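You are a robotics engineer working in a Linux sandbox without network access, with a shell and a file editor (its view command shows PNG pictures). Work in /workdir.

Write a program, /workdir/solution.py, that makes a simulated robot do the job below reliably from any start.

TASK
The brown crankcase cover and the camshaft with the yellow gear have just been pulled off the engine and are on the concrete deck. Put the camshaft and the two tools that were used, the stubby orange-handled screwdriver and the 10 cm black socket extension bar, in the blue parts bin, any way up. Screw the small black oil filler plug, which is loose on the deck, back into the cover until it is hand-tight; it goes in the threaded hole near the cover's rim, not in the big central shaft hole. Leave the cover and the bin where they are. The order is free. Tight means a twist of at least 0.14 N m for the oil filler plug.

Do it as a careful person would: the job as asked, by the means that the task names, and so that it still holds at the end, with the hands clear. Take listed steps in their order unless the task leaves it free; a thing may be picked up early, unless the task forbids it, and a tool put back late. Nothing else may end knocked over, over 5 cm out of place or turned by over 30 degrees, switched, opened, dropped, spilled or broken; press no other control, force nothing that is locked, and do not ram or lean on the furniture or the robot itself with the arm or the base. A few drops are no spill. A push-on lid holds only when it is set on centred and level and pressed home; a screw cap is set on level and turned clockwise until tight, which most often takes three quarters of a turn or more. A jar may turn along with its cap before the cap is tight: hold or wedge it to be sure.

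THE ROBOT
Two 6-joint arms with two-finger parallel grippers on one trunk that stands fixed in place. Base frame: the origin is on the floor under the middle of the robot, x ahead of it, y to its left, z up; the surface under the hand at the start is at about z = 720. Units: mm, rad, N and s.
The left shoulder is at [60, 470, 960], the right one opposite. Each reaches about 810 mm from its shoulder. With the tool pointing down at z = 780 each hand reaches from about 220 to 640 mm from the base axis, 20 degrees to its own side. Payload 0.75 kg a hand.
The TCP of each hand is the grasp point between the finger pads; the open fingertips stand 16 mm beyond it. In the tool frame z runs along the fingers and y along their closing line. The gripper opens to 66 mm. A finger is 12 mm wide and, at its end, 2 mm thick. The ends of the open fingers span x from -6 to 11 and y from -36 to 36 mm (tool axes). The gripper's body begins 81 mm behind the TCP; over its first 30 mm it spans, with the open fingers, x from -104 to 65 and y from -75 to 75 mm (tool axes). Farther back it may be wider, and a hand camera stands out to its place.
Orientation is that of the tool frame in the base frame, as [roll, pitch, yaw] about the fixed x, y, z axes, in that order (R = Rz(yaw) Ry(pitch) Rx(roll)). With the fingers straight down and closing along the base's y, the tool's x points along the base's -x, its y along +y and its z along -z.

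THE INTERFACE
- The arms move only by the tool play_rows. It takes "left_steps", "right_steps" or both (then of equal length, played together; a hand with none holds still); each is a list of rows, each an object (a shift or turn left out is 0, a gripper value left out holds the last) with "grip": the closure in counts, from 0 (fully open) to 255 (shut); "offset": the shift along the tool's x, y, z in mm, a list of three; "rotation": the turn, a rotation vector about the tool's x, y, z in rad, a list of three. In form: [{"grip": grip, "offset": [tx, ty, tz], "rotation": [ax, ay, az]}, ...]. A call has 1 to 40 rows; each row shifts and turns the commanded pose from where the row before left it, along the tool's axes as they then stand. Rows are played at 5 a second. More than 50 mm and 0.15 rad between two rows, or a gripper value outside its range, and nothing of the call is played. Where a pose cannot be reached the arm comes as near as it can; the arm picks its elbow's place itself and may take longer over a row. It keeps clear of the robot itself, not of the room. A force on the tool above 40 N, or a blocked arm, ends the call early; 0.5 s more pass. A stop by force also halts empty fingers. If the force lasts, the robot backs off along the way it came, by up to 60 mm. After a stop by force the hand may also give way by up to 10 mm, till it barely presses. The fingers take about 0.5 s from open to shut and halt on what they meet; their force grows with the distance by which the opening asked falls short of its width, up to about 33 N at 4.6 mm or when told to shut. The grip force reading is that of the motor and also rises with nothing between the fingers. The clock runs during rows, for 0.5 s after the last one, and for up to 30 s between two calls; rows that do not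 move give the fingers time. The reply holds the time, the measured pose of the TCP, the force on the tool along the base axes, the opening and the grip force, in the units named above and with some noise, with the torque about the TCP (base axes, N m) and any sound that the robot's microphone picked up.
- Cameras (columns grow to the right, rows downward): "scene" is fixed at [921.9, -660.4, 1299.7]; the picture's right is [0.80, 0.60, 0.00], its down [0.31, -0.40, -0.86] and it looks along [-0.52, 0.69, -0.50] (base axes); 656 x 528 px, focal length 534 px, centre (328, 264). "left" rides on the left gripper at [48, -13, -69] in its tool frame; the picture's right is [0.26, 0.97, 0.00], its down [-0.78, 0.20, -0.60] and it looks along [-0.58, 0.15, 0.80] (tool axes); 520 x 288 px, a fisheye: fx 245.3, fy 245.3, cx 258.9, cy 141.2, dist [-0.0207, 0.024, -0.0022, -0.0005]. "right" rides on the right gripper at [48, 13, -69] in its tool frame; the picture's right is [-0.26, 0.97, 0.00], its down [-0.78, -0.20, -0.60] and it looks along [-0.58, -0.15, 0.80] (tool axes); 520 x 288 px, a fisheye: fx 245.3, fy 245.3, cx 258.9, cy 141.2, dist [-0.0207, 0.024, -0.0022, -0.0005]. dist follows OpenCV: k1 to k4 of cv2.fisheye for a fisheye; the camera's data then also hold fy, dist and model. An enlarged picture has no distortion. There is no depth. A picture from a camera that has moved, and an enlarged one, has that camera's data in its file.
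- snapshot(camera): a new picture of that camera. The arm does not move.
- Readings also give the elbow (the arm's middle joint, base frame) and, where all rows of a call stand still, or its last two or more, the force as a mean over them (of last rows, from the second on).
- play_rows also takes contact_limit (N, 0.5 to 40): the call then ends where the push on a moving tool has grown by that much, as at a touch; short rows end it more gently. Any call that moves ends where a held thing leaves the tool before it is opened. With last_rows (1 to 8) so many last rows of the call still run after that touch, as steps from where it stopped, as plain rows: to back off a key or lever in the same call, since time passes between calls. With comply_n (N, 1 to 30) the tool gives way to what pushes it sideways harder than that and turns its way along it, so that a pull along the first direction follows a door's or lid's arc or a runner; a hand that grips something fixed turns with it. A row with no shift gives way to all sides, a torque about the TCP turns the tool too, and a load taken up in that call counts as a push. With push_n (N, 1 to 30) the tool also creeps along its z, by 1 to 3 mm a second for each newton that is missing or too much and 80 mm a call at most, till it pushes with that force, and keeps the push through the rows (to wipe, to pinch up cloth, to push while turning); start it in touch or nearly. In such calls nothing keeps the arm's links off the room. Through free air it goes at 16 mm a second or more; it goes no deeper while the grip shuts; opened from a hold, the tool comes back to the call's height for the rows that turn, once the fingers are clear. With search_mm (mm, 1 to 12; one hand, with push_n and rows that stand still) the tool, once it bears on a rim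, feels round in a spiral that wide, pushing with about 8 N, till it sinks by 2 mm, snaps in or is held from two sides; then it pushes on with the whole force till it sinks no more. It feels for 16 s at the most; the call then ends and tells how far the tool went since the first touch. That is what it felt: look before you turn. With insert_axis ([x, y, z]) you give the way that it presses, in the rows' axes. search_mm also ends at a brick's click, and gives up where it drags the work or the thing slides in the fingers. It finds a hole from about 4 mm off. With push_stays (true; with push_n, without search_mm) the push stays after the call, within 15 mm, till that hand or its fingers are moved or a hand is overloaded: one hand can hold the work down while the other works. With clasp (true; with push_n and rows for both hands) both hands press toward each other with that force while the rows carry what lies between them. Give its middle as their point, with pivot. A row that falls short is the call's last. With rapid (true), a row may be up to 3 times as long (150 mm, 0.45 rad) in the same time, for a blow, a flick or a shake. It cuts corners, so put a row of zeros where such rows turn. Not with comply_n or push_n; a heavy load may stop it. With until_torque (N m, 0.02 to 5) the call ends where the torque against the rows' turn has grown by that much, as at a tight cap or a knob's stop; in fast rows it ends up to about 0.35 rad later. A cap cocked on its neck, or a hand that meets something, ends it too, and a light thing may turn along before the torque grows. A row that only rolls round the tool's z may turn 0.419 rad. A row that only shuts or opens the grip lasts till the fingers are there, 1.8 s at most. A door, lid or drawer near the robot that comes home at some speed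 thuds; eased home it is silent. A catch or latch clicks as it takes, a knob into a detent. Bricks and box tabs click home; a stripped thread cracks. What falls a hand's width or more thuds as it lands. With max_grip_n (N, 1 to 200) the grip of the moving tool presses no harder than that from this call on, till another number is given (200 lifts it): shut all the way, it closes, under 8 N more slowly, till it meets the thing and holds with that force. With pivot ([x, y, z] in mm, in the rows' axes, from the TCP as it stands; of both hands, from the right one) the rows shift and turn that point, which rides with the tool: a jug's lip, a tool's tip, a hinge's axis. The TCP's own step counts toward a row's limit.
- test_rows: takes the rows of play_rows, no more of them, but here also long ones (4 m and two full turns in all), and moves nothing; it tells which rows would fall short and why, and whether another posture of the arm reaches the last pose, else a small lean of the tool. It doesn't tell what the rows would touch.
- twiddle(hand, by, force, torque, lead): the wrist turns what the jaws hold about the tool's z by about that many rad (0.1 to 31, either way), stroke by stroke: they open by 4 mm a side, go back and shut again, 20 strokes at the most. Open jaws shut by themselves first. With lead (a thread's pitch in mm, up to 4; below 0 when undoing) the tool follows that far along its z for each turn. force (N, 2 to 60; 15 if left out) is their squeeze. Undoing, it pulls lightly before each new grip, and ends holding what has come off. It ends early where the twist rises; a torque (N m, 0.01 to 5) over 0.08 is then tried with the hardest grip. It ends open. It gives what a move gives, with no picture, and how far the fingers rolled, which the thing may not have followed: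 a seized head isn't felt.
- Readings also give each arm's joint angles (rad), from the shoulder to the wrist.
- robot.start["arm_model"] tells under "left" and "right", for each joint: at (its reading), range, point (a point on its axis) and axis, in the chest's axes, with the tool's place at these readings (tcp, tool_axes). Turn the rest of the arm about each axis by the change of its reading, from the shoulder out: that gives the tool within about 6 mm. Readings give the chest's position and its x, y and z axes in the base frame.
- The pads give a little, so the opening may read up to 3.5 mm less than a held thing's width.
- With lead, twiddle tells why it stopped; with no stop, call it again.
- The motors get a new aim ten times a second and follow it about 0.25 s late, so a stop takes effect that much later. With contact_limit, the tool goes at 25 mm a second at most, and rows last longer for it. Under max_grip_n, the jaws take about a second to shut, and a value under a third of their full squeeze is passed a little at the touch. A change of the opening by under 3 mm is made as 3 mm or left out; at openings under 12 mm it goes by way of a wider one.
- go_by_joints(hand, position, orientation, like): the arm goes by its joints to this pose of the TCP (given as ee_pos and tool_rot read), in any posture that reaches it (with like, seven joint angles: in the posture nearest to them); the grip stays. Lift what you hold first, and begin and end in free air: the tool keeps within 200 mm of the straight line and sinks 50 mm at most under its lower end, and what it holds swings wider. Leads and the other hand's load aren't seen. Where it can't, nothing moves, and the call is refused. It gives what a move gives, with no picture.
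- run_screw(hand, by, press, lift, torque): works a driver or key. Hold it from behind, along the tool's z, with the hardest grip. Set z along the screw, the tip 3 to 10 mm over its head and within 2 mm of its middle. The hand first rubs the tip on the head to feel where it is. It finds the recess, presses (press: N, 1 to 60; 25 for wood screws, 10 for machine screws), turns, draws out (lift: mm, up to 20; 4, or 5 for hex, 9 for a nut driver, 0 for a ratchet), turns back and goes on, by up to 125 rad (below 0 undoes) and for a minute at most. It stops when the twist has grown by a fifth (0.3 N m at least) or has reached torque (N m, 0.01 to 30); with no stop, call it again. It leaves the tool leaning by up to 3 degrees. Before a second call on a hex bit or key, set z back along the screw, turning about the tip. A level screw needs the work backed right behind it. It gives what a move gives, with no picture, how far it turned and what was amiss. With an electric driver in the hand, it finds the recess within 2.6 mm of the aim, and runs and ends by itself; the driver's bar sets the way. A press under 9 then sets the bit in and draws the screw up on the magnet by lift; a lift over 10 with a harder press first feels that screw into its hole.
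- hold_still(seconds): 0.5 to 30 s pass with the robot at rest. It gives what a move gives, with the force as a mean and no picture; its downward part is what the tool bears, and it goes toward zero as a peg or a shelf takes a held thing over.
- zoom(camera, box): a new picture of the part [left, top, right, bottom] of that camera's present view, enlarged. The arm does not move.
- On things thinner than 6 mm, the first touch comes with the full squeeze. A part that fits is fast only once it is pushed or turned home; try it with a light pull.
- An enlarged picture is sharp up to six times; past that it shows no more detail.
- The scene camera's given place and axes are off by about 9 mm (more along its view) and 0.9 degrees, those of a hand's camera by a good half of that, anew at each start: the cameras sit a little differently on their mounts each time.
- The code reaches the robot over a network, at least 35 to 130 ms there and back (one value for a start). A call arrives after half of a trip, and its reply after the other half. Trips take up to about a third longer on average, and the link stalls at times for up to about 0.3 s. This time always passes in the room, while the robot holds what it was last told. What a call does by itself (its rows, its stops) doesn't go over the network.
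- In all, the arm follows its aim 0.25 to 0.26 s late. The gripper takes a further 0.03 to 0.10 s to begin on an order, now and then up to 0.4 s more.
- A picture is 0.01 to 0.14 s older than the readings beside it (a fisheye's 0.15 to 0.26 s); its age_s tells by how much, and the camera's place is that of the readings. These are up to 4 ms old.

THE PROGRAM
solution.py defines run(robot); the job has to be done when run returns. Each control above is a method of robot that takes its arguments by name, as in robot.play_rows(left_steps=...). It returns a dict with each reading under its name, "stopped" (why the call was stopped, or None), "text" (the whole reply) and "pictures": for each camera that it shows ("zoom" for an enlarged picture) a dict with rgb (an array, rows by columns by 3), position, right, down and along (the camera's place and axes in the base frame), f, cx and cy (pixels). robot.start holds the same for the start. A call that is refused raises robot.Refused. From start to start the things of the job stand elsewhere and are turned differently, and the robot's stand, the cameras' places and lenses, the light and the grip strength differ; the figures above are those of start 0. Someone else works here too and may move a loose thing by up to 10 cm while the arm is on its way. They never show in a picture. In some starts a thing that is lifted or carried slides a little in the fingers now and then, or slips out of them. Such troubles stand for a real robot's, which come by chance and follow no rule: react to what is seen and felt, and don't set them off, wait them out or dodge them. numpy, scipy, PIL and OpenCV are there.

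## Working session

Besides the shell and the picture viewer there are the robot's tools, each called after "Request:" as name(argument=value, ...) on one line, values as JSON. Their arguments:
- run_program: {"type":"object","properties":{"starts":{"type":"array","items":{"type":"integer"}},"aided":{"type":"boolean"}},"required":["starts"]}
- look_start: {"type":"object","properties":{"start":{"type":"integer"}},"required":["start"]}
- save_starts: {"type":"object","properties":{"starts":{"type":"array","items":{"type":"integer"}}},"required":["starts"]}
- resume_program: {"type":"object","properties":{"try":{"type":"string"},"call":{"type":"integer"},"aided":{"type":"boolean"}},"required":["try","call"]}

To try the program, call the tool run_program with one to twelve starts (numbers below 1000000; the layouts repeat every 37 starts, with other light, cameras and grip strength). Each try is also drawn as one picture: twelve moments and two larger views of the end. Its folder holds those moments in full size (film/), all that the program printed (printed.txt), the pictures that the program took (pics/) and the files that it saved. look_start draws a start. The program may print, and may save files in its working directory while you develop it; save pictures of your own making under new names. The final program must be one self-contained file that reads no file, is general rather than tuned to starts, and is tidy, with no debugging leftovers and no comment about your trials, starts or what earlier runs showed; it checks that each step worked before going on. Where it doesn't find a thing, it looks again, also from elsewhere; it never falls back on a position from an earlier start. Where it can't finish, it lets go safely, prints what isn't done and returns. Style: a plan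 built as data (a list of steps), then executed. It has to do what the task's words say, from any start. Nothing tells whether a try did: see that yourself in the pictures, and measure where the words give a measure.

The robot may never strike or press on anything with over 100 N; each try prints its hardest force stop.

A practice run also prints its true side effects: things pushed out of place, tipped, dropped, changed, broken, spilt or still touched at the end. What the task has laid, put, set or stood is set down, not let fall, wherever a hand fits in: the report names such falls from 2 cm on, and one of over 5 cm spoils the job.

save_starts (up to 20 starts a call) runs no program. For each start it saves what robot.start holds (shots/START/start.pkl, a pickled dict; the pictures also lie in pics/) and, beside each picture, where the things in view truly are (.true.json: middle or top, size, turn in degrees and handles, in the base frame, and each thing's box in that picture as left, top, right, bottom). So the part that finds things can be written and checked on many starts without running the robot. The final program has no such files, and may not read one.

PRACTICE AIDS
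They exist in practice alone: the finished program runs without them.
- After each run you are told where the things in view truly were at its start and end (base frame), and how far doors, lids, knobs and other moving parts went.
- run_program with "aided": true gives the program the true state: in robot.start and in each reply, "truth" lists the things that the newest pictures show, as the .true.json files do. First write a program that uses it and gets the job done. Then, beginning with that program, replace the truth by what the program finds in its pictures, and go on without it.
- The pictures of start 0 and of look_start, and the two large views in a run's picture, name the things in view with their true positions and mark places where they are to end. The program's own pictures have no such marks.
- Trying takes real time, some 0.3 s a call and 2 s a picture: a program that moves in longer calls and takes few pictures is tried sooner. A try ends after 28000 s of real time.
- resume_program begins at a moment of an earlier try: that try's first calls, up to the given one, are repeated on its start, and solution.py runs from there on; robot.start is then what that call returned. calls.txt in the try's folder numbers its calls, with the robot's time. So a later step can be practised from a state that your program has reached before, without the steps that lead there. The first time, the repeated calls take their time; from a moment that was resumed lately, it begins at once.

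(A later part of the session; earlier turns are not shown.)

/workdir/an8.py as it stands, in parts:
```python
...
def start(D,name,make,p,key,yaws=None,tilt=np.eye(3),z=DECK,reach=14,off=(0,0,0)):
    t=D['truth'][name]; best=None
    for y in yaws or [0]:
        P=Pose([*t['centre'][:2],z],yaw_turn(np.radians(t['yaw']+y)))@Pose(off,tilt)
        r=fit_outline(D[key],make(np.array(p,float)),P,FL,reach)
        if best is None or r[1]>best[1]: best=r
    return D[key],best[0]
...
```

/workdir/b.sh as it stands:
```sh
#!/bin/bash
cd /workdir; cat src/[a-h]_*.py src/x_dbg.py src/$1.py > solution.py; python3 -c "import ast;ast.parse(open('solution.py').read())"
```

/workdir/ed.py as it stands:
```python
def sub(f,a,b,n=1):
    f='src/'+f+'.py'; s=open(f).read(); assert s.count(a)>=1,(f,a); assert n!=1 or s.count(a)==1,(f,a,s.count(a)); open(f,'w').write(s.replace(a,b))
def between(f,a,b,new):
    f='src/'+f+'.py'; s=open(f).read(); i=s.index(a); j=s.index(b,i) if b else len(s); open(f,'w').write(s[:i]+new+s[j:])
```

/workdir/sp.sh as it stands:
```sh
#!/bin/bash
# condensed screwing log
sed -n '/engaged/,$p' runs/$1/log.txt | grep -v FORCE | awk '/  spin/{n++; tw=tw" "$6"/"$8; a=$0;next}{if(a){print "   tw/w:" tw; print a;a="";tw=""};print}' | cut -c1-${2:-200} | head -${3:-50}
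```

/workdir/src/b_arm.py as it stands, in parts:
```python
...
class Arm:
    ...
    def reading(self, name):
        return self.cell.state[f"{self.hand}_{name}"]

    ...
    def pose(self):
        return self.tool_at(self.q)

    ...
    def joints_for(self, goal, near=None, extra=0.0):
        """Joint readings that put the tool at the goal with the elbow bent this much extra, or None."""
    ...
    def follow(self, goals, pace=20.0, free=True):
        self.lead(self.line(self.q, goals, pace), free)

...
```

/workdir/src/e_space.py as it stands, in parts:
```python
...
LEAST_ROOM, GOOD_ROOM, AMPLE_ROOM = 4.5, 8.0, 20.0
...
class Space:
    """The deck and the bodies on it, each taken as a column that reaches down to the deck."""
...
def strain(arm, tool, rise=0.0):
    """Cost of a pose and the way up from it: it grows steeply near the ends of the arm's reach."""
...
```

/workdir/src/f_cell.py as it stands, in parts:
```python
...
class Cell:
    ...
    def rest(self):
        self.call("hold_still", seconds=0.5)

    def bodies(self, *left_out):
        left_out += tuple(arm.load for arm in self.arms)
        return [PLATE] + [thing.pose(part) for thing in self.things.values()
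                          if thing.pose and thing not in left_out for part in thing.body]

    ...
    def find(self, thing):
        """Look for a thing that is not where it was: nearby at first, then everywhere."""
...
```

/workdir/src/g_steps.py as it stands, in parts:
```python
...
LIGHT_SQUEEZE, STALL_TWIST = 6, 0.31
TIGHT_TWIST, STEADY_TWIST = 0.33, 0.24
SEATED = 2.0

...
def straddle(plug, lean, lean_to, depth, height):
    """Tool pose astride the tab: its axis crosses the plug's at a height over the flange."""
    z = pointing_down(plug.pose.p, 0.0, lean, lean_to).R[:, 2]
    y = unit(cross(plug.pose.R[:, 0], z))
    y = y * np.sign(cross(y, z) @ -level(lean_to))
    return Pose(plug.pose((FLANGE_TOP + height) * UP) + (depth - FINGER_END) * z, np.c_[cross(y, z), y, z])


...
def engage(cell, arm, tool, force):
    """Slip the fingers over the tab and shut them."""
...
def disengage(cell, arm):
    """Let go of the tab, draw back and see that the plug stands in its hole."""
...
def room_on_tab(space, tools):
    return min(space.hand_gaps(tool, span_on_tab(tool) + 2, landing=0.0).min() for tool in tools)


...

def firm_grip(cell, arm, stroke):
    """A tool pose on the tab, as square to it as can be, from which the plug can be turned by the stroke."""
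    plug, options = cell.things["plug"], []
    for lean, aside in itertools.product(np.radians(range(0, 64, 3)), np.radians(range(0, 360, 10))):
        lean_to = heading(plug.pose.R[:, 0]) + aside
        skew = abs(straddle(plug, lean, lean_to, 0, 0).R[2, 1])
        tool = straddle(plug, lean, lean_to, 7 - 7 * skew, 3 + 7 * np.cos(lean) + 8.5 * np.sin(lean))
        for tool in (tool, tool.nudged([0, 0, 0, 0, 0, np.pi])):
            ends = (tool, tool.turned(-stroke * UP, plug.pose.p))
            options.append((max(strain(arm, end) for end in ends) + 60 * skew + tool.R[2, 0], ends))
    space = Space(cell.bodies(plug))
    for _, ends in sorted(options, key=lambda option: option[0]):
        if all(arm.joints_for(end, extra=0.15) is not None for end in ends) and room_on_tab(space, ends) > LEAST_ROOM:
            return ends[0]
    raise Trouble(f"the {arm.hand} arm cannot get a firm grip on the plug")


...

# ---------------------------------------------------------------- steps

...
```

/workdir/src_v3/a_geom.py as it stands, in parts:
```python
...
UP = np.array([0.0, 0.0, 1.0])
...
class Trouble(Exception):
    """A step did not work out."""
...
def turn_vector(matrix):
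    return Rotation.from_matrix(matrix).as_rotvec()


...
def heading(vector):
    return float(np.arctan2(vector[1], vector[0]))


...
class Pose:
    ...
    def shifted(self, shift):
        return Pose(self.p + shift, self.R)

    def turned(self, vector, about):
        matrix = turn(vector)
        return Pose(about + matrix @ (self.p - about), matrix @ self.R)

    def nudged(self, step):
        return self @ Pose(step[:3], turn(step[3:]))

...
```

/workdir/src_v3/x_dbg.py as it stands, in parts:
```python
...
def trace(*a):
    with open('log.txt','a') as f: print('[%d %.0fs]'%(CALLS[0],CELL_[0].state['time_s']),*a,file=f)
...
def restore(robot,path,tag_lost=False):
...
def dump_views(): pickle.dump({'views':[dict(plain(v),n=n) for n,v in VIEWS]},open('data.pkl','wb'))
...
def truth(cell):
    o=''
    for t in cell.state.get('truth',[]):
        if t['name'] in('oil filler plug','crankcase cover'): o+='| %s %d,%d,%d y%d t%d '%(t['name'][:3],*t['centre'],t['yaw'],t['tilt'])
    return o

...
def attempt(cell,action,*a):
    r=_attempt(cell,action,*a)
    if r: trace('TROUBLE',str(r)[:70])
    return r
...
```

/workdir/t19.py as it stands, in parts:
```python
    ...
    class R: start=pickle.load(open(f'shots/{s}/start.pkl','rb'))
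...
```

```bash
cd /workdir && cat src/c_vision.py src/d_things.py src/x_dbg.py src/x_exp12.py src/x_exp11.py ed.py
```

```text
# ---------------------------------------------------------------- outlines

# How far inside its outline, in mm, a highlight may hide a colour.
GLINT = {"gloss": 3.5, "orange": 5.0, "yellow": 3.0, "blue": 4.0}


def disc(radius, z, x=0.0, y=0.0, corners=32):
    angles = np.linspace(0, 2 * np.pi, corners, endpoint=False)
    return np.c_[x + radius * np.cos(angles), y + radius * np.sin(angles), np.full(corners, z)]


def rod(radius, low, high, end_radius=None):
    return np.vstack([disc(radius, low), disc(end_radius or radius, high)])


def block(xs, ys, zs):
    return np.array(list(itertools.product(xs, ys, zs)), float)


def fingers(opening):
    """Convex parts that enclose both fingers, in the tool frame."""
    half = opening / 2
    tip = np.vstack([block((-3.5, 8.5), (half - 0.3, half + 2.5), (16,)),
                     block((-15, 21), (half, half + 23), (-30,))])
    root = np.vstack([tip[4:], block((-24, 30), (half, half + 29), (-46, -72))])
    return [part * (1, side, 1) for part in (tip, root) for side in (1, -1)]


def ramp(values, low, high):
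    return np.clip((values - low) / (high - low), 0, 1)


def tint(view, name):
    """How strongly each pixel of the view shows the named colour."""
    if name not in view.tints:
        r, g, b = cv2.GaussianBlur(view.rgb.astype(np.float32), (0, 0), 0.7).transpose(2, 0, 1)
        brightest = np.maximum(np.maximum(r, g), b)
        if name == "blue":
            image = ramp((b - r) / (b + r + 25), 0.09, 0.24)
        elif name == "yellow":
            image = ramp((np.minimum(r, 1.25 * g) - b) / (r + 15), 0.42, 0.62)
        elif name == "orange":
            image = np.sqrt(ramp((r - np.maximum(g, b)) / (r + g + 25), 0.06, 0.36))
        else:
            image = 0.75 * np.log((np.percentile(brightest, 75) + 12) / (brightest + 12))
        view.tints[name] = image.astype(np.float32)
    return view.tints[name]


def draw_parts(view, parts):
    mask = np.zeros(view.rgb.shape[:2], np.uint8)
    for part in parts:
        ahead = part[(part - view.pose.p) @ view.pose.R[:, 2] > 1]
        if len(ahead) > 2:
            corners = np.clip(view.project(ahead), -2e4, 2e4).round().astype(np.int32)
            cv2.fillConvexPoly(mask, cv2.convexHull(corners), 1)
    return mask


def pick_pixels(image, pixels, method=cv2.INTER_LINEAR):
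    pixels = np.clip(pixels, -1e4, 1e4).astype(np.float32).reshape(len(pixels), -1, 2)
    return cv2.remap(image, pixels[..., 0], pixels[..., 1], method, borderMode=cv2.BORDER_REPLICATE)


def outline(view, parts, pose, count=120):
    """Points (in the thing's frame) on the visible outline, with outward normals in the picture."""
    hulls = []
    for part in parts:
        if np.min((pose(part) - view.pose.p) @ view.pose.R[:, 2]) < 10:
            return np.zeros((0, 3)), np.zeros((0, 2))
        pixels = view.project(pose(part))
        order = cv2.convexHull(pixels.astype(np.float32), returnPoints=False)[:, 0]
        edges = np.roll(pixels[order], -1, 0) - pixels[order]
        lengths = np.maximum(np.linalg.norm(edges, axis=1), 1e-6)
        hulls.append((part[order], pixels[order], edges[:, ::-1] * (1, -1) / lengths[:, None], lengths))
    around = cv2.arcLength(cv2.convexHull(np.vstack([hull[1] for hull in hulls]).astype(np.float32)), True)
    spacing = np.clip(min(around, sum(hull[3].sum() for hull in hulls)) / count, 1.5, 12)
    points, normals = [], []
    for hull in hulls:
        corners, _, outward, lengths = hull
        marks = np.r_[0, np.cumsum(lengths)]
        along = np.arange(spacing / 2, marks[-1], spacing)
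        edge = np.searchsorted(marks, along) - 1
        share = ((along - marks[edge]) / lengths[edge])[:, None]
        own = corners[edge] * (1 - share) + np.roll(corners, -1, 0)[edge] * share
        pixels = view.project(pose(own))
        keep = np.all((pixels > 2) & (pixels < np.subtract(view.rgb.shape[1::-1], 3)), 1)
        beyond = pixels + 1.5 * outward[edge]
        for other in hulls:
            if other is not hull:
                keep &= (beyond @ other[2].T - (other[1] * other[2]).sum(1)).max(1) > 0
        if keep.any():
            keep &= pick_pixels(view.clear, pixels, cv2.INTER_NEAREST)[:, 0] > 0
        points.append(own[keep])
        normals.append(outward[edge][keep])
    return np.vstack(points), np.vstack(normals)


def edges_near(view, colour, pixels, normals, reach):
    """Offset along each normal to the likeliest place where the colour ends, and its strength."""
    steps = np.linspace(-reach, reach, 41)
    gap = max(1.2, reach / 8)
    line = pixels[:, None] + steps[:, None] * normals[:, None]
    image, side = tint(view, colour), gap * normals[:, None]
    drop = pick_pixels(image, line - side) - pick_pixels(image, line + side)
    drop *= pick_pixels(view.clear, line - side, cv2.INTER_NEAREST)
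    best = np.argmax(drop * np.exp(-0.7 * (steps / reach) ** 2), 1)
    strength = drop[np.arange(len(drop)), best]
    near = np.abs(steps - steps[best][:, None]) <= 1.5 * gap
    weights = near * np.maximum(drop - 0.6 * strength[:, None], 0) + 1e-9
    return (weights * steps).sum(1) / weights.sum(1), strength


def traces(views, layers, pose):
    """For each view and colour: the outline's points, their pixels and normals, and the pixels per mm."""
    for view, (colour, parts) in itertools.product(views, layers):
        points, normals = outline(view, parts, pose)
        pixels = view.project(pose(points))
        if colour == "bore":
            near_rim = (normals * (view.project(pose(points) - UP) - pixels)).sum(1) > 0
            points, pixels, normals = points[near_rim], pixels[near_rim], normals[near_rim]
        if len(points) >= 4:
            yield view, colour, points, pixels, normals, view.f / np.mean((pose(points) - view.pose.p) @ view.pose.R[:, 2])


def in_view(views, layers, pose):
    """Tell whether the views show enough of the outline's place to judge by."""
    return sum(len(points) for _, _, points, *_ in traces(views, layers, pose)) >= 30


def outline_share(views, layers, pose):
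    """The share of the outline at which the colour ends, all sides counting alike; 0 if too little is in view."""
    found, weights = [], []
    for view, colour, _, pixels, normals, scale in traces(views, layers, pose):
        steps = max(1.5, 1.2 * scale) + np.r_[0, np.linspace(0, GLINT.get(colour, 0) * scale, 6)]
        steps[1:] *= -1
        shades = pick_pixels(tint(view, colour), pixels[:, None] + steps[:, None] * normals[:, None])
        found += list(shades[:, 1:].max(1) - shades[:, 0] > 0.22)
        weights += list(1 / (4 + (np.maximum(normals @ normals.T, 0) ** 4).sum(1)))
    return np.average(found, weights=weights) if len(found) >= 20 else 0.0


def fit_outline(views, layers, pose, spread, reach):
    """Fit a thing's pose to its outline in the views; gives the pose and the share of the outline found.

    layers: (colour, convex parts) pairs. spread: how far the pose may change, along and about
    the base axes. reach: first search range in mm.
    """
    start, spread, x = pose, np.asarray(spread, float), np.zeros(6)
    reaches = np.geomspace(reach, 1.5, int(np.log(reach) / 0.3) + 2)

    def moved(values):
        return start.turned(values[3:] * spread[3:], start.p).shifted(values[:3] * spread[:3])

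    for reach in np.r_[reaches[0], reaches, reaches[-1]]:
        normal, pull = np.eye(6), -x
        trials = [moved(x + 1e-3 * step) for step in np.eye(6)]
        for view, colour, points, pixels, normals, scale in traces(views, layers, moved(x)):
            offset, strength = edges_near(view, colour, pixels, normals, max(3.5, reach * scale))
            noise = max(0.6, 0.3 * reach * scale)
            J = np.array([((view.project(trial(points)) - pixels) * normals).sum(1) for trial in trials]) / (1e-3 * noise)
            weights = min(1, 12 / len(points)) * ramp(strength, 0.1, 0.45) / (1 + (offset / noise) ** 2)
            normal, pull = normal + (J * weights) @ J.T, pull + J @ (weights * offset / noise)
        x = x + np.linalg.solve(normal, pull)
    return moved(x), outline_share(views, layers, moved(x))


# ---------------------------------------------------------------- things

BIN_FLOOR, BIN_RIM = 4.0, 125.0
BOSS_TOP = 56.0
THREAD_START, THREAD_END = BOSS_TOP - 8.3, BOSS_TOP - 11.8
FLANGE_TOP, TAB_THICKNESS = 16.7, 5.8

# Where a thing is taken: the stretch of its axis, its width there, how far the closing line
# may be turned about the axis, the height over the ground that the fingertips keep, and the
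# greatest lean that is welcome (below 0 the camera is on the low side and sees the thing's foot).
Hold = namedtuple("Hold", "stretch width spin tips lean", defaults=(1.0,))


class Thing:
    """A thing's looks (coloured convex parts), its body and the ways it rests and is held."""

    def __init__(self, name, layers, body, rests=((0, 0),), turns=24, trust=0.6, standing=None, lying=None):
        self.name, self.layers, self.body, self.turns, self.trust = name, layers, body, turns, trust
        self.standing, self.lying = standing, lying
        self.corners = np.vstack(body)
        self.middle = (self.corners.min(0) + self.corners.max(0)) / 2
        self.radius = np.linalg.norm(self.corners - self.middle, axis=1).max()
        self.rests = [self.set_down(turn([0.0, tilt, 0.0]) @ yaw_turn(roll), np.zeros(3))
                      for tilt, roll in np.radians(rests)]
        self.pose, self.lost = None, True

    def set_down(self, axes, spot):
        """The pose with these axes that has the middle over the spot and touches its height."""
        return Pose(spot - np.r_[axes[:2] @ self.middle, (self.corners @ axes[2]).min()], axes)

    @property
    def centre(self):
        return self.pose(self.middle)

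    @property
    def upright(self):
        return self.pose.R[2, 2] > 0.8

    @property
    def hold(self):
        return self.standing if self.upright else self.lying


def bin_wall(xs, ys, top):
    flare = 1 + 0.04 * top / BIN_RIM
    return np.vstack([block(xs, ys, (0,)), block(xs, ys, (top,)) * (flare, flare, 1)])


def make_things():
    plug = [rod(9, 0, 11.8), rod(14.35, 11.8, FLANGE_TOP), block((-12.7, 12.7), (-2.7, 2.7), (FLANGE_TOP, 36.4))]
    bar = [rod(4.8, -32.4, 23.5), rod(4.8, 23.5, 37.8, 8.2), rod(8.2, 37.8, 50)]
    handle, cap = rod(13.7, -25, 25), rod(13.7, -47, -25)
    gear, shaft = rod(43, 103.5, 112.5), rod(9.7, 21, 103.5)
    tub = [bin_wall((-71, 71), (-112, 112), 70), bin_wall((-71, 71), (108, 112), BIN_RIM)]
    tub += [bin_wall(xs, (-112, 112), BIN_RIM) for xs in ((-71, -66), (66, 71))]
    walls = [block((-78, 78), (-122, -109), (0, 71)), block((-78, 78), (98, 122), (0, BIN_RIM))]
    walls += [block((side * x, side * 80), ys, (0, BIN_RIM))
              for side in (1, -1) for x, ys in ((68, (-122, 122)), (56, (-122, -108)))]
    bolts = [(-43.5, -34.3), (90.5, -118), (198, -41.5), (55, 124), (-6.8, 56)]
    rim = np.array([(-54, -40), (90, -130), (158, -101), (210, -44), (178, 58), (53, 136), (-17, 62)])
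    shell = np.vstack([np.c_[rim, np.full(len(rim), z)] for z in (0, 45)])
    things = [
        Thing("cover", [("bore", [disc(9, 53.4)]), ("dark", [disc(20, 51, 75)]),
                        ("bore", [disc(4.3, 30.6, x, y, 12) for x, y in bolts])],
              [shell, rod(14.5, 0, BOSS_TOP), rod(36, 0, 53) + (75, 0, 0)], turns=120, trust=0.65),
        Thing("bin", [("blue", tub)], walls, turns=48, trust=0.65),
        Thing("camshaft", [("yellow", [gear, shaft])], [gear, shaft, rod(7, 0, 147)], [(0, 0), (71, 0)],
              trust=0.5, standing=Hold((133, 136), 14, 1.6, 122), lying=Hold((55, 75), 19.4, 0.3, 16)),
        Thing("screwdriver", [("orange", [handle]), ("gloss", [cap])], [handle, cap, rod(3, 25, 60)],
              [(90, 0)], lying=Hold((-37, 15), 27.4, 0.6, 2.5)),
        Thing("bar", [("gloss", bar)], bar + [rod(4, -48, -32.4)], [(87.5, 0)], turns=48, trust=0.8,
              lying=Hold((-24, 14), 9.6, 0.25, 1.0)),
        Thing("plug", [("dark", plug)], plug,
              [(0, 0), (0, 45), (0, 90), (0, 135), (66, 0), (66, 90), (96, 0), (118, 90)], trust=0.75,
              standing=Hold((28, 29), TAB_THICKNESS, 0.0, FLANGE_TOP + 3, -0.4),
              lying=Hold((14, 15), 28.7, 0.2, 2.5))]
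    return {thing.name: thing for thing in things}


# ---------------------------------------------------------------- finding things

CELL = 2.0
SHOULDER, WORK_RADIUS = (60.0, 470.0), 720.0
CONTRAST = {"blue": 0.6, "yellow": 0.6, "orange": 0.6, "dark": 0.8, "gloss": 0.8, "bore": 0.5}
ON_DECK = [30, 30, 0.7, 0.005, 0.005, 0.4]


def evidence(views, colour, grid):
    """The colour of each point of the grid: its median over the views, or for the tall bin its least."""
    stack = []
    for view in views:
        steep = unit(view.pose.p - grid)[..., 2] > 0.5
        seen = steep & (view.sample(view.clear, grid, cv2.INTER_NEAREST) > 0)
        stack.append(np.where(seen, view.sample(tint(view, colour), grid), np.inf))
    stack = np.sort(stack, 0)
    count = np.isfinite(stack).sum(0, keepdims=True)
    ranks = (0 * count,) * 2 if colour == "blue" else (np.maximum(count - 1, 0) // 2, count // 2)
    middle = sum(np.take_along_axis(stack, rank, 0)[0] for rank in ranks)
    image = np.where(count[0] > 0, middle / 2, 0).astype(np.float32)
    if colour in ("dark", "gloss", "bore"):
        return cv2.morphologyEx(image, cv2.MORPH_TOPHAT, cv2.getStructuringElement(cv2.MORPH_ELLIPSE, (25, 25)))
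    return image


def contrast_kernel(parts, pose):
    """Weights that take the mean over the parts' footprint less the mean round it."""
    half = int(max(np.abs(pose(part)[:, :2]).max() for part in parts) / CELL) + 8
    inside = np.zeros((2 * half + 1,) * 2, np.uint8)
    for part in parts:
        corners = cv2.convexHull((16 * (pose(part)[:, :2] / CELL + half)).round().astype(np.int32))
        cv2.fillConvexPoly(inside, corners, 1, shift=4)
    away = cv2.distanceTransform(1 - inside, cv2.DIST_L2, 3)
    around = (away > 1) & (away < 5)
    return (inside / inside.sum() - around / around.sum()).astype(np.float32)


def candidates(views, thing, rest, low, high, taken):
    """Likely poses of the thing in this rest within the region, away from the taken bodies."""
    border = int(thing.radius / CELL) + 6
    low, high = low - border * CELL, high + border * CELL
    heights = [rest(parts[0])[:, 2] for _, parts in thing.layers]
    grids = [plane_grid(low, high, CELL, DECK + max(z.mean(), z.max() - 15)) for z in heights]
    maps = [evidence(views, colour, grid) / CONTRAST[colour] for (colour, _), grid in zip(thing.layers, grids)]
    turns = 1 if thing.standing and rest.R[2, 2] > 0.9 else thing.turns
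    poses = [Pose([0, 0, 0], yaw_turn(2 * np.pi * k / turns)) @ rest for k in range(turns)]
    scores = []
    for pose in poses:
        each = [cv2.filter2D(image, -1, contrast_kernel(parts, pose)) for image, (_, parts) in zip(maps, thing.layers)]
        scores.append(np.min(each, 0) + 0.3 * np.mean(each, 0))
    best, which = np.pad(np.max(scores, 0)[border:-border, border:-border], border), np.argmax(scores, 0)
    best *= np.hypot(grids[0][..., 0] - SHOULDER[0], np.abs(grids[0][..., 1]) - SHOULDER[1]) < WORK_RADIUS + thing.radius
    for body in taken:
        cv2.fillConvexPoly(best, cv2.convexHull(((body[:, :2] - low) / CELL).round().astype(np.int32)), 0)
    for _ in range(5):
        row, column = np.unravel_index(np.argmax(best), best.shape)
        if best[row, column] > 0.12:
            pose = poses[which[row, column]].shifted([*grids[0][row, column, :2], DECK])
            yield pose
            if turns > 1:
                yield pose.turned(np.pi * UP, pose(thing.middle))
            cv2.circle(best, (int(column), int(row)), 15, 0, -1)


def best_views(views, point, count=6):
    """The views that show a point largest and from above."""
    def worth(view):
        pixel, ray = view.project(point), view.pose.p - point
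        shown = np.all((pixel > 10) & (pixel < len(view.rgb) - 10)) and view.clear[int(pixel[1]), int(pixel[0])]
        return shown * view.f * ray[2] / (ray @ ray)
    return [view for view in sorted(views, key=worth, reverse=True)[:count] if worth(view) > 0]


def search(views, thing, low, high, taken, ground):
    """The pose of the thing that fits the views best, and the share of its outline found."""
    best = None, 0.0
    for rest in thing.rests if views else []:
        if best[1] > 0.85 and rest.R[2, 2] < 0.9:
            break
        for pose in candidates(views, thing, rest.shifted(ground * UP), np.array(low), np.array(high), taken):
            fit = fit_outline(best_views(views, pose(thing.middle)), thing.layers, pose, ON_DECK, 4 + thing.radius / 14)
            best = max(best, fit, key=lambda fit: fit[1])
    return best


import pickle, time as _t, traceback
np.set_printoptions(precision=1,suppress=True,linewidth=200)
CALLS=[0]; CELL_=[None]
def trace(*a):
    with open('log.txt','a') as f: print('[%d %.0fs]'%(CALLS[0],CELL_[0].state['time_s']),*a,file=f)
_init=Cell.__init__
def _i(self,robot): _init(self,robot); CELL_[0]=self
Cell.__init__=_i
_call=Cell.call
LAST={}; KEY=dict(bar='extension bar',screwdriver='stubby screwdriver',camshaft='camshaft',plug='oil filler plug')
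def where(): return '>'.join(f.name for f in traceback.extract_stack()[:-2] if f.name not in('_c','run','attempt','<module>','play','lead','_ld','_run_module_as_main','_run_code'))[-45:]
_lead=Arm.lead
def _ld(self,path,free=True):
    names=[f.name for f in traceback.extract_stack()]
    if free and 'engage' not in names and 'enter_hole' not in names:
        out=[t for t in self.cell.things.values() if t.pose and 'pick' in names and 'travel' not in names and np.linalg.norm(t.centre-self.pose.p)<130 and t.lying and t is min(self.cell.things.values(),key=lambda u:np.linalg.norm((u.centre-self.tool_at(path[-1]).p)[:2]) if u.pose and u.lying else 1e9)]
        sp=Space(self.cell.bodies(*out)); load=self.held(skin(self.load.body)) if self.load else NOTHING
        g=[sp.hand_gaps(self.tool_at(q),self.opening,load).min() for q in path]
        if min(g)<3.5: trace('TIGHT',np.round([g[0],min(g),g[-1]],1),np.argmin(g),len(g),where())
    return _lead(self,path,free)
Arm.lead=_ld
def _c(self,name,**k):
    CALLS[0]+=1; r=_call(self,name,**k)
    if r: trace('STOPPED',r.split(';')[0].split('(the read')[0],where())
    tx=self.state['text']
    for a in self.arms:
        F=np.linalg.norm(a.reading('ft_force'))
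        if F>28: trace('FORCE',a.hand,round(F),a.reading('ft_force'),'q2 %.2f'%a.q[2],where())
    held=[KEY[a.load.name] for a in self.arms if a.load]
    for t in self.state.get('truth',[]):
        if 'centre' in t and t['name'] in list(KEY.values())+['parts bin','crankcase cover']:
            n=t['name']; c=np.array(t['centre'],float)
            if n in LAST and n not in held and np.linalg.norm(c-LAST[n])>5: trace('MOVED',n,LAST[n],c,'t',t.get('tilt'),where()); LAST[n]=c
            if n not in LAST or n in held: LAST[n]=c
    for l in tx.split('\n'):
        if 'sound' in l.lower() or 'heard' in l.lower() or 'short' in l.lower(): trace('TEXT',l[:200])
    return r
Cell.call=_c
_look=Arm.look
VIEWS=[]
def _l(self,*a,**k):
    CALLS[0]+=1; v=_look(self,*a,**k); VIEWS.append((CALLS[0],v)); return v
Arm.look=_l
def plain(v): return dict(clear=v.clear,rgb=v.rgb,hand=v.hand,q=v.q,p=v.pose.p,R=v.pose.R,f=v.f,centre=v.centre,rp=v.read_pose.p,rR=v.read_pose.R)
def checkpoint(cell,tag):
    P=lambda p:p and (p.p,p.R)
    d=dict(start={k:v for k,v in cell.first.items()} if hasattr(cell,'first') else cell.robot.start,calls=CALLS[0],deck=cell.deck,
      arms=[dict(errors=a.errors,drift=a.drift,stickiness=a.stickiness,aim=a.aim,load=a.load and a.load.name,held=P(a.held)) for a in cell.arms],
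      things={n:(P(t.pose),t.lost) for n,t in cell.things.items()})
    pickle.dump(d,open(f'cp_{tag}.pkl','wb'))
def restore(robot,path,tag_lost=False):
    d=pickle.load(open(path,'rb')); now=robot.start
    class Rb: start=d['start']
    cell=Cell(Rb); cell.robot=robot; cell.state=now; cell.first=d['start']; cell.deck=d['deck']; CALLS[0]=d['calls']
    P=lambda p:p and Pose(*p)
    for n,(p,b) in d['things'].items(): cell.things[n].pose=P(p); cell.things[n].lost=b and tag_lost
    for a,x in zip(cell.arms,d['arms']):
        a.robot=robot; a.adrift=False; a.errors,a.drift,a.stickiness,a.aim=x['errors'],x['drift'],x['stickiness'],x['aim']; a.load=x['load'] and cell.things[x['load']]; a.held=P(x['held'])
    return cell
def dump_views(): pickle.dump({'views':[dict(plain(v),n=n) for n,v in VIEWS]},open('data.pkl','wb'))
def tr(cell,*names):
    for t in cell.state.get('truth',[]):
        if t['name'] in names: print('    TRUE',{k:v for k,v in t.items() if k not in('size','box')})
def truth(cell):
    o=''
    for t in cell.state.get('truth',[]):
        if t['name'] in('oil filler plug','crankcase cover'): o+='| %s %d,%d,%d y%d t%d '%(t['name'][:3],*t['centre'],t['yaw'],t['tilt'])
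    return o

_attempt=attempt
def attempt(cell,action,*a):
    r=_attempt(cell,action,*a)
    if r: trace('TROUBLE',str(r)[:70])
    return r
_run=run
def run(robot):
    try: _run(robot)
    except Exception: traceback.print_exc(file=__import__('sys').stdout)
    dump_views()
def run(robot):
    s=[s for s in (14,29,20) if np.allclose(pickle.load(open(f'/workdir/runs/026_start{s}/cp_4.pkl','rb'))['arms'][1 if s!=29 else 0]['aim'],np.array(robot.start[('right' if s!=29 else 'left')+'_joint angles'])[Chain.JOINTS],atol=0.07)][0]
    cell=restore(robot,f'/workdir/runs/026_start{s}/cp_4.pkl')
    for k in range(3):
        t=attempt(cell,screw_plug); print(s,t)
        if not t: break
        for a in cell.arms: attempt(cell,back_off,a)
    dump_views()
def run(robot):
    s=8 if abs(robot.start['time_s']-690)<15 else 16
    cell=restore(robot,f'/workdir/runs/026_start{s}/cp_6.pkl')
    arm,_=best_roll(cell,cell.arms); plug=cell.things['plug']
    for force in (2,4,6,8):
        _,rolls=best_roll(cell,[arm]); cw=-arm.side*ROLL_JOINT
        engage(cell,arm,arm.tool_at(rolls[0]),force)
        o=f'F{force} roll {rolls[0]@cw:.1f} t {cell.state["time_s"]:.0f} w {arm.opening}:'
        for k in range(6):
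            arm.play([arm.aim+0.13*cw]*2)
            o+=f' ({arm.twist:.2f} w{arm.opening-span_on_tab(arm.pose):.1f} g{arm.reading("grasp_force"):.0f})'
            if arm.opening>span_on_tab(arm.pose)+4: break
        print(o,truth(cell))
        disengage(cell,arm)
def sub(f,a,b,n=1):
    f='src/'+f+'.py'; s=open(f).read(); assert s.count(a)>=1,(f,a); assert n!=1 or s.count(a)==1,(f,a,s.count(a)); open(f,'w').write(s.replace(a,b))
def between(f,a,b,new):
    f='src/'+f+'.py'; s=open(f).read(); i=s.index(a); j=s.index(b,i) if b else len(s); open(f,'w').write(s[:i]+new+s[j:])
```

```bash
cd /workdir && ls runs | tail -20; ./sp.sh 029_start14 220 60; echo ------; ./sp.sh 030_start29 220 70
```

```text
023_start0
023_start1
023_start14
023_start17
023_start20
023_start29
023_start31
023_start6
024_start17
025_start6
026_start14
026_start16
026_start17
026_start20
026_start29
026_start8
027_start8
028_start16
029_start14
030_start29
[174 320s] engaged [-0.6 -0.2 -0.2] lean 46.0 skew -0.1
   tw/w: 0.2/-1.8 0.25/-2.2 0.16/-2.0 0.05/-2.1 0.06/-2.8 0.03/-2.9 0.16/-3.3 0.24/-2.8 0.17/-2.2 0.22/-1.3 0.2/-0.6 0.01/0.1 0.05/-0.1 0.09/-0.8 0.03/-1.0 0.16/-1.4
[192 344s]   spin 0.4 tw 0.16 w -1.4 [ 1.1 -0.2  3.1] | cra 567,-49,748 y161 t0 | oil 654,-36,785 y-155 t0 
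[203 362s] plug 0.95 yaw 24.0 [0.6 0.4 1.2] | cra 567,-49,748 y161 t0 | oil 654,-36,785 y-156 t0 
[206 368s] engaged [-0.1 -0.1 -0.2] lean 46.0 skew -0.22
   tw/w: 0.15/-1.0 0.03/-1.1 0.24/-1.2 0.17/-1.3 0.22/-1.8 0.02/-2.2 0.08/-2.0 0.2/-1.4 0.2/-0.6 0.19/-0.0 0.04/0.6 -0.05/-0.1 0.06/-0.8 0.03/-0.9 0.12/-1.3
[223 392s]   spin 0.3 tw 0.12 w -1.3 [2.2 0.1 4.7] | cra 568,-49,748 y161 t0 | oil 655,-35,784 y26 t0 
[234 410s] plug 0.94 yaw 25.0 [0.5 0.7 0.7] | cra 568,-49,748 y161 t0 | oil 655,-35,784 y25 t0 
[237 416s] engaged [-0.1  0.5  0.3] lean 46.0 skew -0.19
   tw/w: 0.21/-1.8 0.22/-2.1 0.13/-2.6 0.23/-2.8 0.1/-3.9 0.01/-4.2
[245 426s]   spin -1.5 tw 0.01 w -4.2 [ 2.  -0.7  2.1] | cra 569,-47,748 y162 t0 | oil 655,-33,784 y-48 t0 
[246 427s] MOVED oil filler plug [653. -36. 786.] [656. -32. 783.] t 0 screw_plug>spin_plug
   tw/w: 0.03/-4.0 0.08/-3.1 0.21/-2.2 0.05/-1.3 0.0/-0.4 0.09/-0.1 0.08/-0.5 -0.0/-0.9 0.2/-1.3
[254 439s]   spin 0.3 tw 0.2 w -1.3 [0.8 1.1 2.2] | cra 570,-47,748 y162 t0 | oil 656,-31,783 y-155 t0 
[265 457s] plug 0.94 yaw 26.0 [ 2.   3.2 -0.3] | cra 570,-47,748 y162 t0 | oil 656,-31,783 y-155 t0 
[270 465s] engaged [0.6 0.2 0.8] lean 46.0 skew -0.19
   tw/w: 0.24/-2.4 0.19/-2.1 0.07/-2.6
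[275 472s]   spin -2.2 tw 0.07 w -2.6 [ 1.  -0.5  1.1] | cra 570,-47,748 y162 t0 | oil 656,-31,783 y176 t0 
[276 473s] MOVED crankcase cover [566. -50. 748.] [570. -46. 748.] t 0 screw_plug>spin_plug
   tw/w: 0.06/-2.8 0.03/-3.1 0.25/-3.6 0.26/-3.1 0.15/-2.2 0.05/-1.3 0.21/-0.5 0.08/0.4 -0.02/0.1 0.01/1.7 0.27/3.0
[286 486s]   spin 0.1 tw 0.27 w 3.0 [-0.1 -1.   2. ] | cra 571,-45,748 y163 t0 | oil 658,-30,782 y55 t0 
[297 505s] plug 0.92 yaw 54.0 [ 1.3  2.  -1.4] | cra 571,-45,748 y163 t0 | oil 658,-30,782 y55 t0 
[303 518s] engaged [ 0.  -0.4 -0.6] lean 54.0 skew -0.0
[307 522s]   tighten 3.0 [-0.  -0.4 -3.3] T -0.05 M [-0.01, 0.33, 0.3] w 5.8 | cra 571,-45,748 y162 t0 | oil 658,-30,782 y51 t0 
[309 525s]   tighten 6.0 [-0.3 -0.2 -6.2] T -0.03 M [0.14, 0.27, 0.37] w 5.8 | cra 571,-45,748 y162 t0 | oil 658,-30,782 y49 t0 
[311 527s]   tighten 9.0 [-0.1 -0.3 -8.9] T 0.05 M [-0.23, 0.55, 0.36] w 5.8 | cra 571,-45,748 y162 t0 | oil 658,-30,782 y46 t0 
[313 529s]   tighten 12.0 [ -0.3  -0.2 -12.3] T 0.09 M [0.15, -0.07, 0.18] w 5.8 | cra 571,-45,748 y162 t0 | oil 658,-30,782 y43 t0 
[315 532s]   tighten 15.0 [ -0.2  -0.4 -14.9] T 0.07 M [-0.16, 0.39, 0.24] w 5.8 | cra 571,-45,748 y162 t0 | oil 658,-30,782 y41 t0 
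[317 534s]   tighten 18.0 [ -0.2  -0.4 -17.7] T 0.1 M [-0.24, 0.42, 0.17] w 5.8 | cra 571,-45,748 y162 t0 | oil 658,-30,782 y38 t0 
[328 553s] plug 0.92 yaw 38.0 [ 0.5 -0.1 -1.6] | cra 571,-45,748 y162 t0 | oil 658,-30,782 y38 t0 
[332 559s] engaged [-0.4  0.9  0.1] lean 48.0 skew -0.1
   tw/w: 0.22/-0.2 0.21/1.9 0.11/3.8
[337 566s]   spin -2.3 tw 0.11 w 3.8 [0.7 0.5 2.3] | cra 571,-45,748 y162 t0 | oil 658,-30,782 y33 t0 
[348 584s] plug 0.91 yaw 34.0 [-0.4 -1.  -1.3] | cra 571,-45,748 y162 t0 | oil 658,-30,782 y33 t0 
[353 594s] engaged [0.  0.5 0.2] lean 51.0 skew 0.21
[357 598s]   tighten 3.0 [-1.1 -1.  -2. ] T 0.6 M [-0.55, 0.04, 0.1] w 7.9 | cra 571,-45,748 y162 t0 | oil 658,-30,782 y33 t0 
[368 617s] plug 0.91 yaw 35.0 [ 0.3  0.4 -1. ] | cra 571,-45,748 y162 t0 | oil 658,-30,782 y33 t0 
------
[208 394s] engaged [-0.2 -0.7 -0.4] lean 44.0 skew -0.12
   tw/w: 0.42/-1.9 0.24/-1.4 0.03/-1.7 0.21/-2.2 0.17/-2.6 0.08/-3.0 0.05/-3.4 -0.0/-2.8 0.07/-2.2 0.21/-1.5 0.08/-0.7 0.14/-0.1 0.01/-0.4 -0.09/-0.7 0.06/-1.1 0.23/-1.6
[226 419s]   spin -0.3 tw 0.23 w -1.6 [ 1.4 -1.6  5.2] | cra 552,31,748 y153 t0 | oil 640,32,785 y-49 t0 
[237 444s] plug 0.95 yaw 130.0 [ 2.8 -1.5  0.8] | cra 552,31,748 y153 t0 | oil 640,32,785 y-49 t0 
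[243 463s] engaged [-0.2  0.4  0.5] lean 46.0 skew -0.23
   tw/w: 0.3/-2.8 0.29/-3.4 0.25/-4.1 0.17/-4.3 0.03/-4.6
[250 472s]   spin 1.8 tw 0.03 w -4.6 [-1.1 -2.   1. ] | cra 553,31,748 y153 t0 | oil 641,32,785 y-107 t0 
[251 474s] MOVED oil filler plug [637.  33. 786.] [642.  32. 785.] t 0 screw_plug>spin_plug
   tw/w: 0.19/-5.0 0.02/-4.5 0.11/-3.9
[253 476s]   spin 1.1 tw 0.11 w -3.9 [-1.2 -2.3  2.6] | cra 554,31,748 y152 t0 | oil 642,31,784 y-142 t0 
[254 477s] MOVED crankcase cover [549.  31. 748.] [555.  31. 748.] t 0 screw_plug>spin_plug
   tw/w: 0.04/-3.0 0.13/-2.2 -0.04/-1.1 0.08/-0.6 0.12/-0.8 0.18/-1.0 0.22/-1.7
[260 485s]   spin -0.3 tw 0.22 w -1.7 [ 0.5 -0.5  1.9] | cra 555,31,748 y152 t0 | oil 643,30,784 y132 t0 
[271 510s] plug 0.94 yaw -48.0 [ 3.3 -1.4 -0.1] | cra 555,31,748 y152 t0 | oil 643,30,784 y132 t0 
[283 533s] engaged [ 2.  -0.6  3.9] lean 46.0 skew -0.2
   tw/w: -0.06/-11.4
[286 537s]   spin 2.6 tw -0.06 w -11.4 [ 0.5 -0.2  0.5] | cra 555,31,748 y152 t0 | oil 643,30,784 y132 t0 
[297 556s] plug 0.94 yaw -48.0 [-0.  -0.1 -0.3] | cra 555,31,748 y152 t0 | oil 643,30,784 y132 t0 
[306 577s] engaged [0.5 0.5 0.2] lean 46.0 skew -0.19
   tw/w: 0.22/-1.7 0.17/-1.4 0.13/-1.6 0.19/-1.8 0.13/-2.3 0.07/-2.8 0.05/-2.5 0.03/-2.1 0.09/-1.1 0.18/-0.4 0.0/0.3 -0.05/0.2 0.1/-0.5 0.02/-1.2 0.05/-1.7
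[323 599s]   spin -0.3 tw 0.05 w -1.7 [ 0.9 -2.2  5.5] | cra 557,31,748 y152 t0 | oil 645,30,783 y-49 t0 
[334 625s] plug 0.96 yaw 129.0 [ 1.3 -0.4 -1.3] | cra 557,31,748 y152 t0 | oil 645,30,783 y-49 t0 
[341 644s] engaged [ 0.1 -0.8  0.1] lean 46.0 skew -0.24
   tw/w: 0.41/-2.7 0.21/-2.7 0.22/-3.1 0.01/-3.6
[347 653s]   spin 2.0 tw 0.01 w -3.6 [-1.  -1.9  1. ] | cra 557,31,748 y152 t0 | oil 645,30,783 y-93 t0 
[348 654s] MOVED oil filler plug [642.  32. 785.] [646.  29. 783.] t 0 screw_plug>spin_plug
   tw/w: 0.09/-3.9 0.16/-4.9 0.22/-4.2 0.23/-3.3
[351 658s]   spin 1.1 tw 0.23 w -3.3 [-1.1 -2.9  2.5] | cra 559,30,748 y151 t0 | oil 647,28,782 y-142 t0 
[352 659s] MOVED crankcase cover [555.  31. 748.] [560.  30. 748.] t 0 screw_plug>spin_plug
   tw/w: 0.03/-2.3 0.03/-1.6 0.12/-0.6 0.1/-0.2 0.01/1.7 0.26/2.4 0.27/2.5
[358 667s]   spin -0.3 tw 0.27 w 2.5 [-0.9 -0.8  0.3] | cra 560,31,748 y151 t0 | oil 648,28,782 y154 t0 
[369 693s] plug 0.94 yaw 152.0 [ 3.5 -2.  -2.1] | cra 560,31,748 y151 t0 | oil 648,28,782 y154 t0 
[378 708s] engaged [ 1.9 -1.1  3.7] lean 48.0 skew -0.18
   tw/w: -0.01/0.5 0.3/-1.1 0.07/-0.3
[383 716s]   spin -0.3 tw 0.07 w -0.3 [-0.5 -2.   0.6] | cra 560,31,748 y151 t0 | oil 648,28,782 y140 t0 
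[394 741s] plug 0.93 yaw -41.0 [ 0.3 -0.  -2.1] | cra 560,31,748 y151 t0 | oil 648,28,782 y140 t0 
[400 758s] engaged [-0.4 -0.3 -0.7] lean 48.0 skew -0.12
   tw/w: 0.34/-1.4 0.14/-1.7 0.19/-1.8 -0.03/-3.8 0.01/-6.0
[407 768s]   spin 1.9 tw 0.01 w -6.0 [-2.2 -6.7  4.3] | cra 560,31,748 y151 t0 | oil 648,28,782 y140 t0 
[418 786s] plug 0.92 yaw 138.0 [-0.2  0.1 -2. ] | cra 560,31,748 y151 t0 | oil 648,28,782 y140 t0 
[423 798s] engaged [-0.2 -0.1  0.8] lean 54.0 skew 0.23
[427 803s]   tighten 3.0 [-1.4  0.9 -1.7] T 0.74 M [-0.11, 0.66, 0.09] w 8.3 | cra 561,31,748 y150 t0 | oil 649,28,782 y140 t0 
[438 822s] plug 0.91 yaw 138.0 [ 0.6 -0.4 -2.3] | cra 561,31,748 y150 t0 | oil 649,28,782 y140 t0 
```

```bash
cd /workdir && for s in 8 16 17; do echo == $s; grep -E "tighten|engaged" runs/026_start$s/log.txt | tail -12 | cut -c1-210; done; cat runs/029_start14/printed.txt | tail; cat runs/030_start29/printed.txt | tail
```

```text
== 8
[212 436s] engaged [-1.2 -0.   0.3] lean nan skew -0.0
[237 478s] engaged [ 0.4  0.1 -1.2] lean nan skew -0.0
[265 523s] engaged [-0.3 -0.   0.1] lean nan skew -0.0
[296 572s] engaged [-0.8  0.2  0.8] lean nan skew -0.0
[325 622s] engaged [-0.7 -0.   0.9] lean 12.0 skew 0.19
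[344 655s] engaged [-0.5 -0.1  0.9] lean 6.0 skew 0.0
[348 659s]   tighten 3.0 [-0.2 -0.3 -1.5] T 0.29 M [-0.03, 0.18, 0.3] w 5.9 | cra 386,-133,748 y17 t0 | oil 324,-195,782 y-122 t0 
[350 662s]   tighten 6.0 [-0.3 -0.5 -3.7] T 0.53 M [-0.39, 0.4, 0.54] w 6.5 | cra 386,-133,748 y17 t0 | oil 324,-195,782 y-122 t0 
== 16
[228 424s] engaged [-0.8  1.3 -1.8] lean 24.0 skew -0.08
[260 472s] engaged [-0.2  0.4 -1.2] lean 24.0 skew -0.11
[289 514s] engaged [-0.5 -0.3 -0.1] lean 24.0 skew -0.14
[316 554s] engaged [ 0.5  0.5 -0.4] lean 24.0 skew -0.17
[335 586s] FORCE left 29 [-23.3, 16.5, 3.9] q2 1.02 screw_plug>tighten_plug>engage>follow
[337 588s] engaged [ 0.3  0.5 -0.1] lean 33.0 skew 0.0
[340 591s] FORCE left 32 [-26.5, 17.5, 4.8] q2 1.00 screw_plug>tighten_plug>follow
[341 592s] FORCE left 28 [-23.2, 15.0, 6.5] q2 1.00 screw_plug>tighten_plug>rest
[341 592s]   tighten 3.0 [-0.3  0.5 -2.3] T 0.19 M [-0.13, -0.29, 0.25] w 5.9 | cra 551,9,748 y-151 t0 | oil 599,83,782 y-38 t0 
[343 595s]   tighten 6.0 [-0.9  0.5 -4.6] T 0.44 M [-0.03, -0.07, 0.46] w 6.3 | cra 551,9,748 y-151 t0 | oil 599,83,782 y-38 t0 
== 17
[222 466s] engaged [-0.1  0.   0.5] lean 14.0 skew 0.19
[253 521s] engaged [-0.1 -0.1  0.7] lean 14.0 skew 0.15
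[278 568s] engaged [-0.5  0.4  0. ] lean 16.0 skew 0.18
[306 618s] engaged [ 0.2 -0.5  0.2] lean 14.0 skew 0.17
[332 667s] engaged [-0.3  0.1 -0.3] lean 14.0 skew 0.18
[362 722s] engaged [-2.  -0.4 -0.8] lean 52.0 skew 0.7
[379 754s] engaged [-0.3 -0.3  0.1] lean 9.0 skew 0.0
[383 759s]   tighten 3.0 [ 0.   0.1 -2.2] T 0.3 M [0.08, -0.38, 0.34] w 5.9 | cra 337,-340,748 y-8 t0 | oil 254,-370,782 y49 t0 
[385 761s]   tighten 6.0 [ 0.   0.2 -5. ] T 0.38 M [-0.02, -0.17, 0.4] w 5.9 | cra 337,-340,748 y-8 t0 | oil 254,-370,782 y47 t0 
The plug stands fast against 0.60 N m.
14 None
The plug stands fast against 0.74 N m.
29 None
```

```bash
cd /workdir && cp -r src src_v4 && python3 - <<'E'
from ed import *
sub('g_steps','TIGHT_TWIST, STEADY_TWIST = 0.33, 0.24\n','FIRM_STROKE = np.radians([3, 6, 9, 12])\nTIGHT_TWIST, TURNED_ALONG = 0.3, np.radians(3)\n')
between('g_steps','def firm_grip','# ---------------------------------------------------------------- steps','''def firm_grip(cell, arm):
    """A tool pose on the tab, as square to it as can be, from which a firm stroke can be made."""
    plug, options = cell.things["plug"], []
    for lean, aside in itertools.product(np.radians(range(0, 64, 3)), np.radians(range(0, 360, 10))):
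        lean_to = heading(plug.pose.R[:, 0]) + aside
        skew = abs(straddle(plug, lean, lean_to, 0, 0).R[2, 1])
        tool = straddle(plug, lean, lean_to, 7 - 7 * skew, 3 + 7 * np.cos(lean) + 8.5 * np.sin(lean))
        for tool in (tool, tool.nudged([0, 0, 0, 0, 0, np.pi])):
            ends = (tool, tool.turned(-FIRM_STROKE[-1] * UP, plug.pose.p))
            options.append((max(strain(arm, end) for end in ends) + 60 * skew + tool.R[2, 0], ends))
    space = Space(cell.bodies(plug))
    for _, ends in sorted(options, key=lambda option: option[0]):
        if all(arm.joints_for(end, extra=0.15) is not None for end in ends) and room_on_tab(space, ends) > LEAST_ROOM:
            return ends[0]
    raise Trouble(f"the {arm.hand} arm cannot get a firm grip on the plug")


def firm_stroke(cell, arm):
    """Turn the plug a short way about its own axis with the full grip; tells whether it felt tight.

    The twist counts only if the pads lie flat on the tab, and if both ways to read it agree.
    """
    axis, tool = cell.things["plug"].pose.p, firm_grip(cell, arm)
    engage(cell, arm, tool, 200)
    grasp = arm.pose
    for angle in FIRM_STROKE:
        arm.follow([grasp.turned(-angle * UP, axis).shifted(-UP)], pace=5, free=False)
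        cell.rest()
        twist = min(arm.twist / -grasp.R[2, 2], arm.reading("moment")[2])
        trace("  tighten", np.degrees(angle).round(), np.degrees(turn_vector(arm.pose.R @ grasp.R.T)), "T", round(arm.twist / -grasp.R[2, 2], 2), "M", arm.reading("moment"), "w", arm.opening, truth(cell))
        tight = twist > TIGHT_TWIST and abs(tool.R[2, 1]) < 0.06
        if tight:
            print(f"The plug stands fast against {twist:.2f} N m.")
            break
    disengage(cell, arm)
    return tight


def tighten_plug(cell, arm):
    """Make firm strokes till the plug feels tight or the heavy cover begins to turn along with it."""
    cover = cell.things["cover"]
    cell.find(cover)
    for _ in range(3):
        before = cover.pose
        if firm_stroke(cell, arm):
            return True
        cell.find(cover)
        trace("  cover turned", np.degrees(turn_vector(cover.pose.R @ before.R.T)), cover.pose.p - before.p, truth(cell))
        if turn_vector(before.R @ cover.pose.R.T)[2] > TURNED_ALONG:
            print("The plug stands so fast that the cover turns with it.")
            return True
    return False


''')
E
cat t15.py; ./b.sh x_exp12; grep -n "" runs/029_start14/calls.txt | sed -n '1,3p;$p'
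```

```text
exec(open('t19.py').read().split("def one(arg)")[0])
L=lambda P:round(np.degrees(np.arccos(min(1,-P.R[2,2]))))
def one(s):
    c=cell_of(s); p=c.things['plug']; cv=c.things['cover']; c0=cv.pose; 
    for k in('bar','screwdriver','camshaft'): c.things[k].pose=None
    O=[]
    for out in OUT:
        o=f'{s} +{out}'; t0=time.time(); cv.pose=c0; p.pose=Pose(c0(THREAD_END*UP),yaw_turn(0.5)); a=best_roll(c,c.arms)[0]; b=a.bearing(c0.p); o+=a.hand[0]
        for ph in(0,20,45,90,135):
            cv.pose=c0.shifted(out*level(b)); p.pose=Pose(cv.pose((THREAD_END-1.5)*UP),yaw_turn(b+np.radians(ph))); o+=f' |{ph}:'
            cw=-a.side*ROLL_JOINT
            try: r=best_roll(c,[a])[1]; o+=f' l{L(a.tool_at(r[0]))} {r[0]@cw:.1f}>{r[-1]@cw:.1f}'
            except Trouble: o+=' NOSPIN'
            try: g=firm_grip(c,a,np.radians(18)); o+=f' f{L(g)} s{abs(g.R[2,1]):.1f}'
            except Trouble: o+=' NOFIRM'
        O.append(o+' %.0fs'%(time.time()-t0))
    return '\n'.join(O)
OUT=(5,)
from multiprocessing import Pool
for o in Pool().imap(one,[int(a) for a in sys.argv[1:]]): print(o,flush=True)
1:1 1.0 s go_by_joints
2:2 2.4 s go_by_joints
3:3 3.5 s hold_still
368:368 616.7 s zoom
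```

```bash
cd /workdir && cat > src/x_exp13.py <<'E'
def run(robot):
    t=robot.start['time_s']; s=14 if t<500 else 29
    cell=restore(robot,f'/workdir/runs/026_start{s}/cp_4.pkl')
    for a in cell.arms: a.adrift=True; a.aim=a.q
    cell.things['plug'].lost=True
    for k in range(3):
        t=attempt(cell,screw_plug); print(s,t)
        if not t: break
        for a in cell.arms: attempt(cell,back_off,a)
    dump_views()
E
./b.sh x_exp13; sed -n '262,267p' runs/029_start14/calls.txt; sed -n '331,336p' runs/030_start29/calls.txt; sed -i 's/firm_grip(c,a,np.radians(18))/firm_grip(c,a)/' t15.py
```

```text
262 453.9 s zoom
263 456.0 s play_rows
264 457.1 s hold_still
265 457.1 s zoom
266 459.6 s play_rows
267 461.2 s play_rows
331 615.9 s zoom
332 624.0 s play_rows
333 625.0 s hold_still
334 625.1 s zoom
335 627.5 s play_rows
336 636.1 s play_rows
```

Request:
resume_program(try="029_start14", call=264, aided=true)

```text
start 14: the program ran to its end; ended at 915 s after 308 calls; force stops 0; side effects: none; picture: runs/031_start14/film.png
truly, at the start (base frame, mm): camshaft middle [351.0, 253.0, 793.0], turned -14.0 degrees; parts bin top [646.0, 289.0, 724.0], turned 159.0 degrees; stubby screwdriver middle [370.0, 441.0, 734.0], turned 55.0 degrees; parts bin middle [646.0, 289.0, 782.0], turned 159.0 degrees; extension bar middle [340.0, 40.0, 729.0], turned -109.0 degrees; crankcase cover middle [567.0, -49.0, 748.0], turned 161.0 degrees; oil filler plug middle [650.0, -240.0, 738.0], turned 0.0 degrees
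truly, at the end (base frame, mm): camshaft middle [629.0, 258.0, 797.0], turned 28.0 degrees; parts bin top [646.0, 289.0, 724.0], turned 159.0 degrees; stubby screwdriver middle [670.0, 335.0, 737.0], turned 155.0 degrees; parts bin middle [646.0, 289.0, 782.0], turned 159.0 degrees; extension bar middle [653.0, 311.0, 733.0], turned 103.0 degrees; crankcase cover middle [571.0, -45.0, 748.0], turned 162.0 degrees; oil filler plug middle [658.0, -30.0, 782.0], turned 33.0 degrees; plaster flake middle [454.0, 659.0, 721.0], turned -40.0 degrees; 10 mm tee wrench middle [904.0, -435.0, 729.0], turned -90.0 degrees
The plug stands fast against 0.43 N m.
14 None
```

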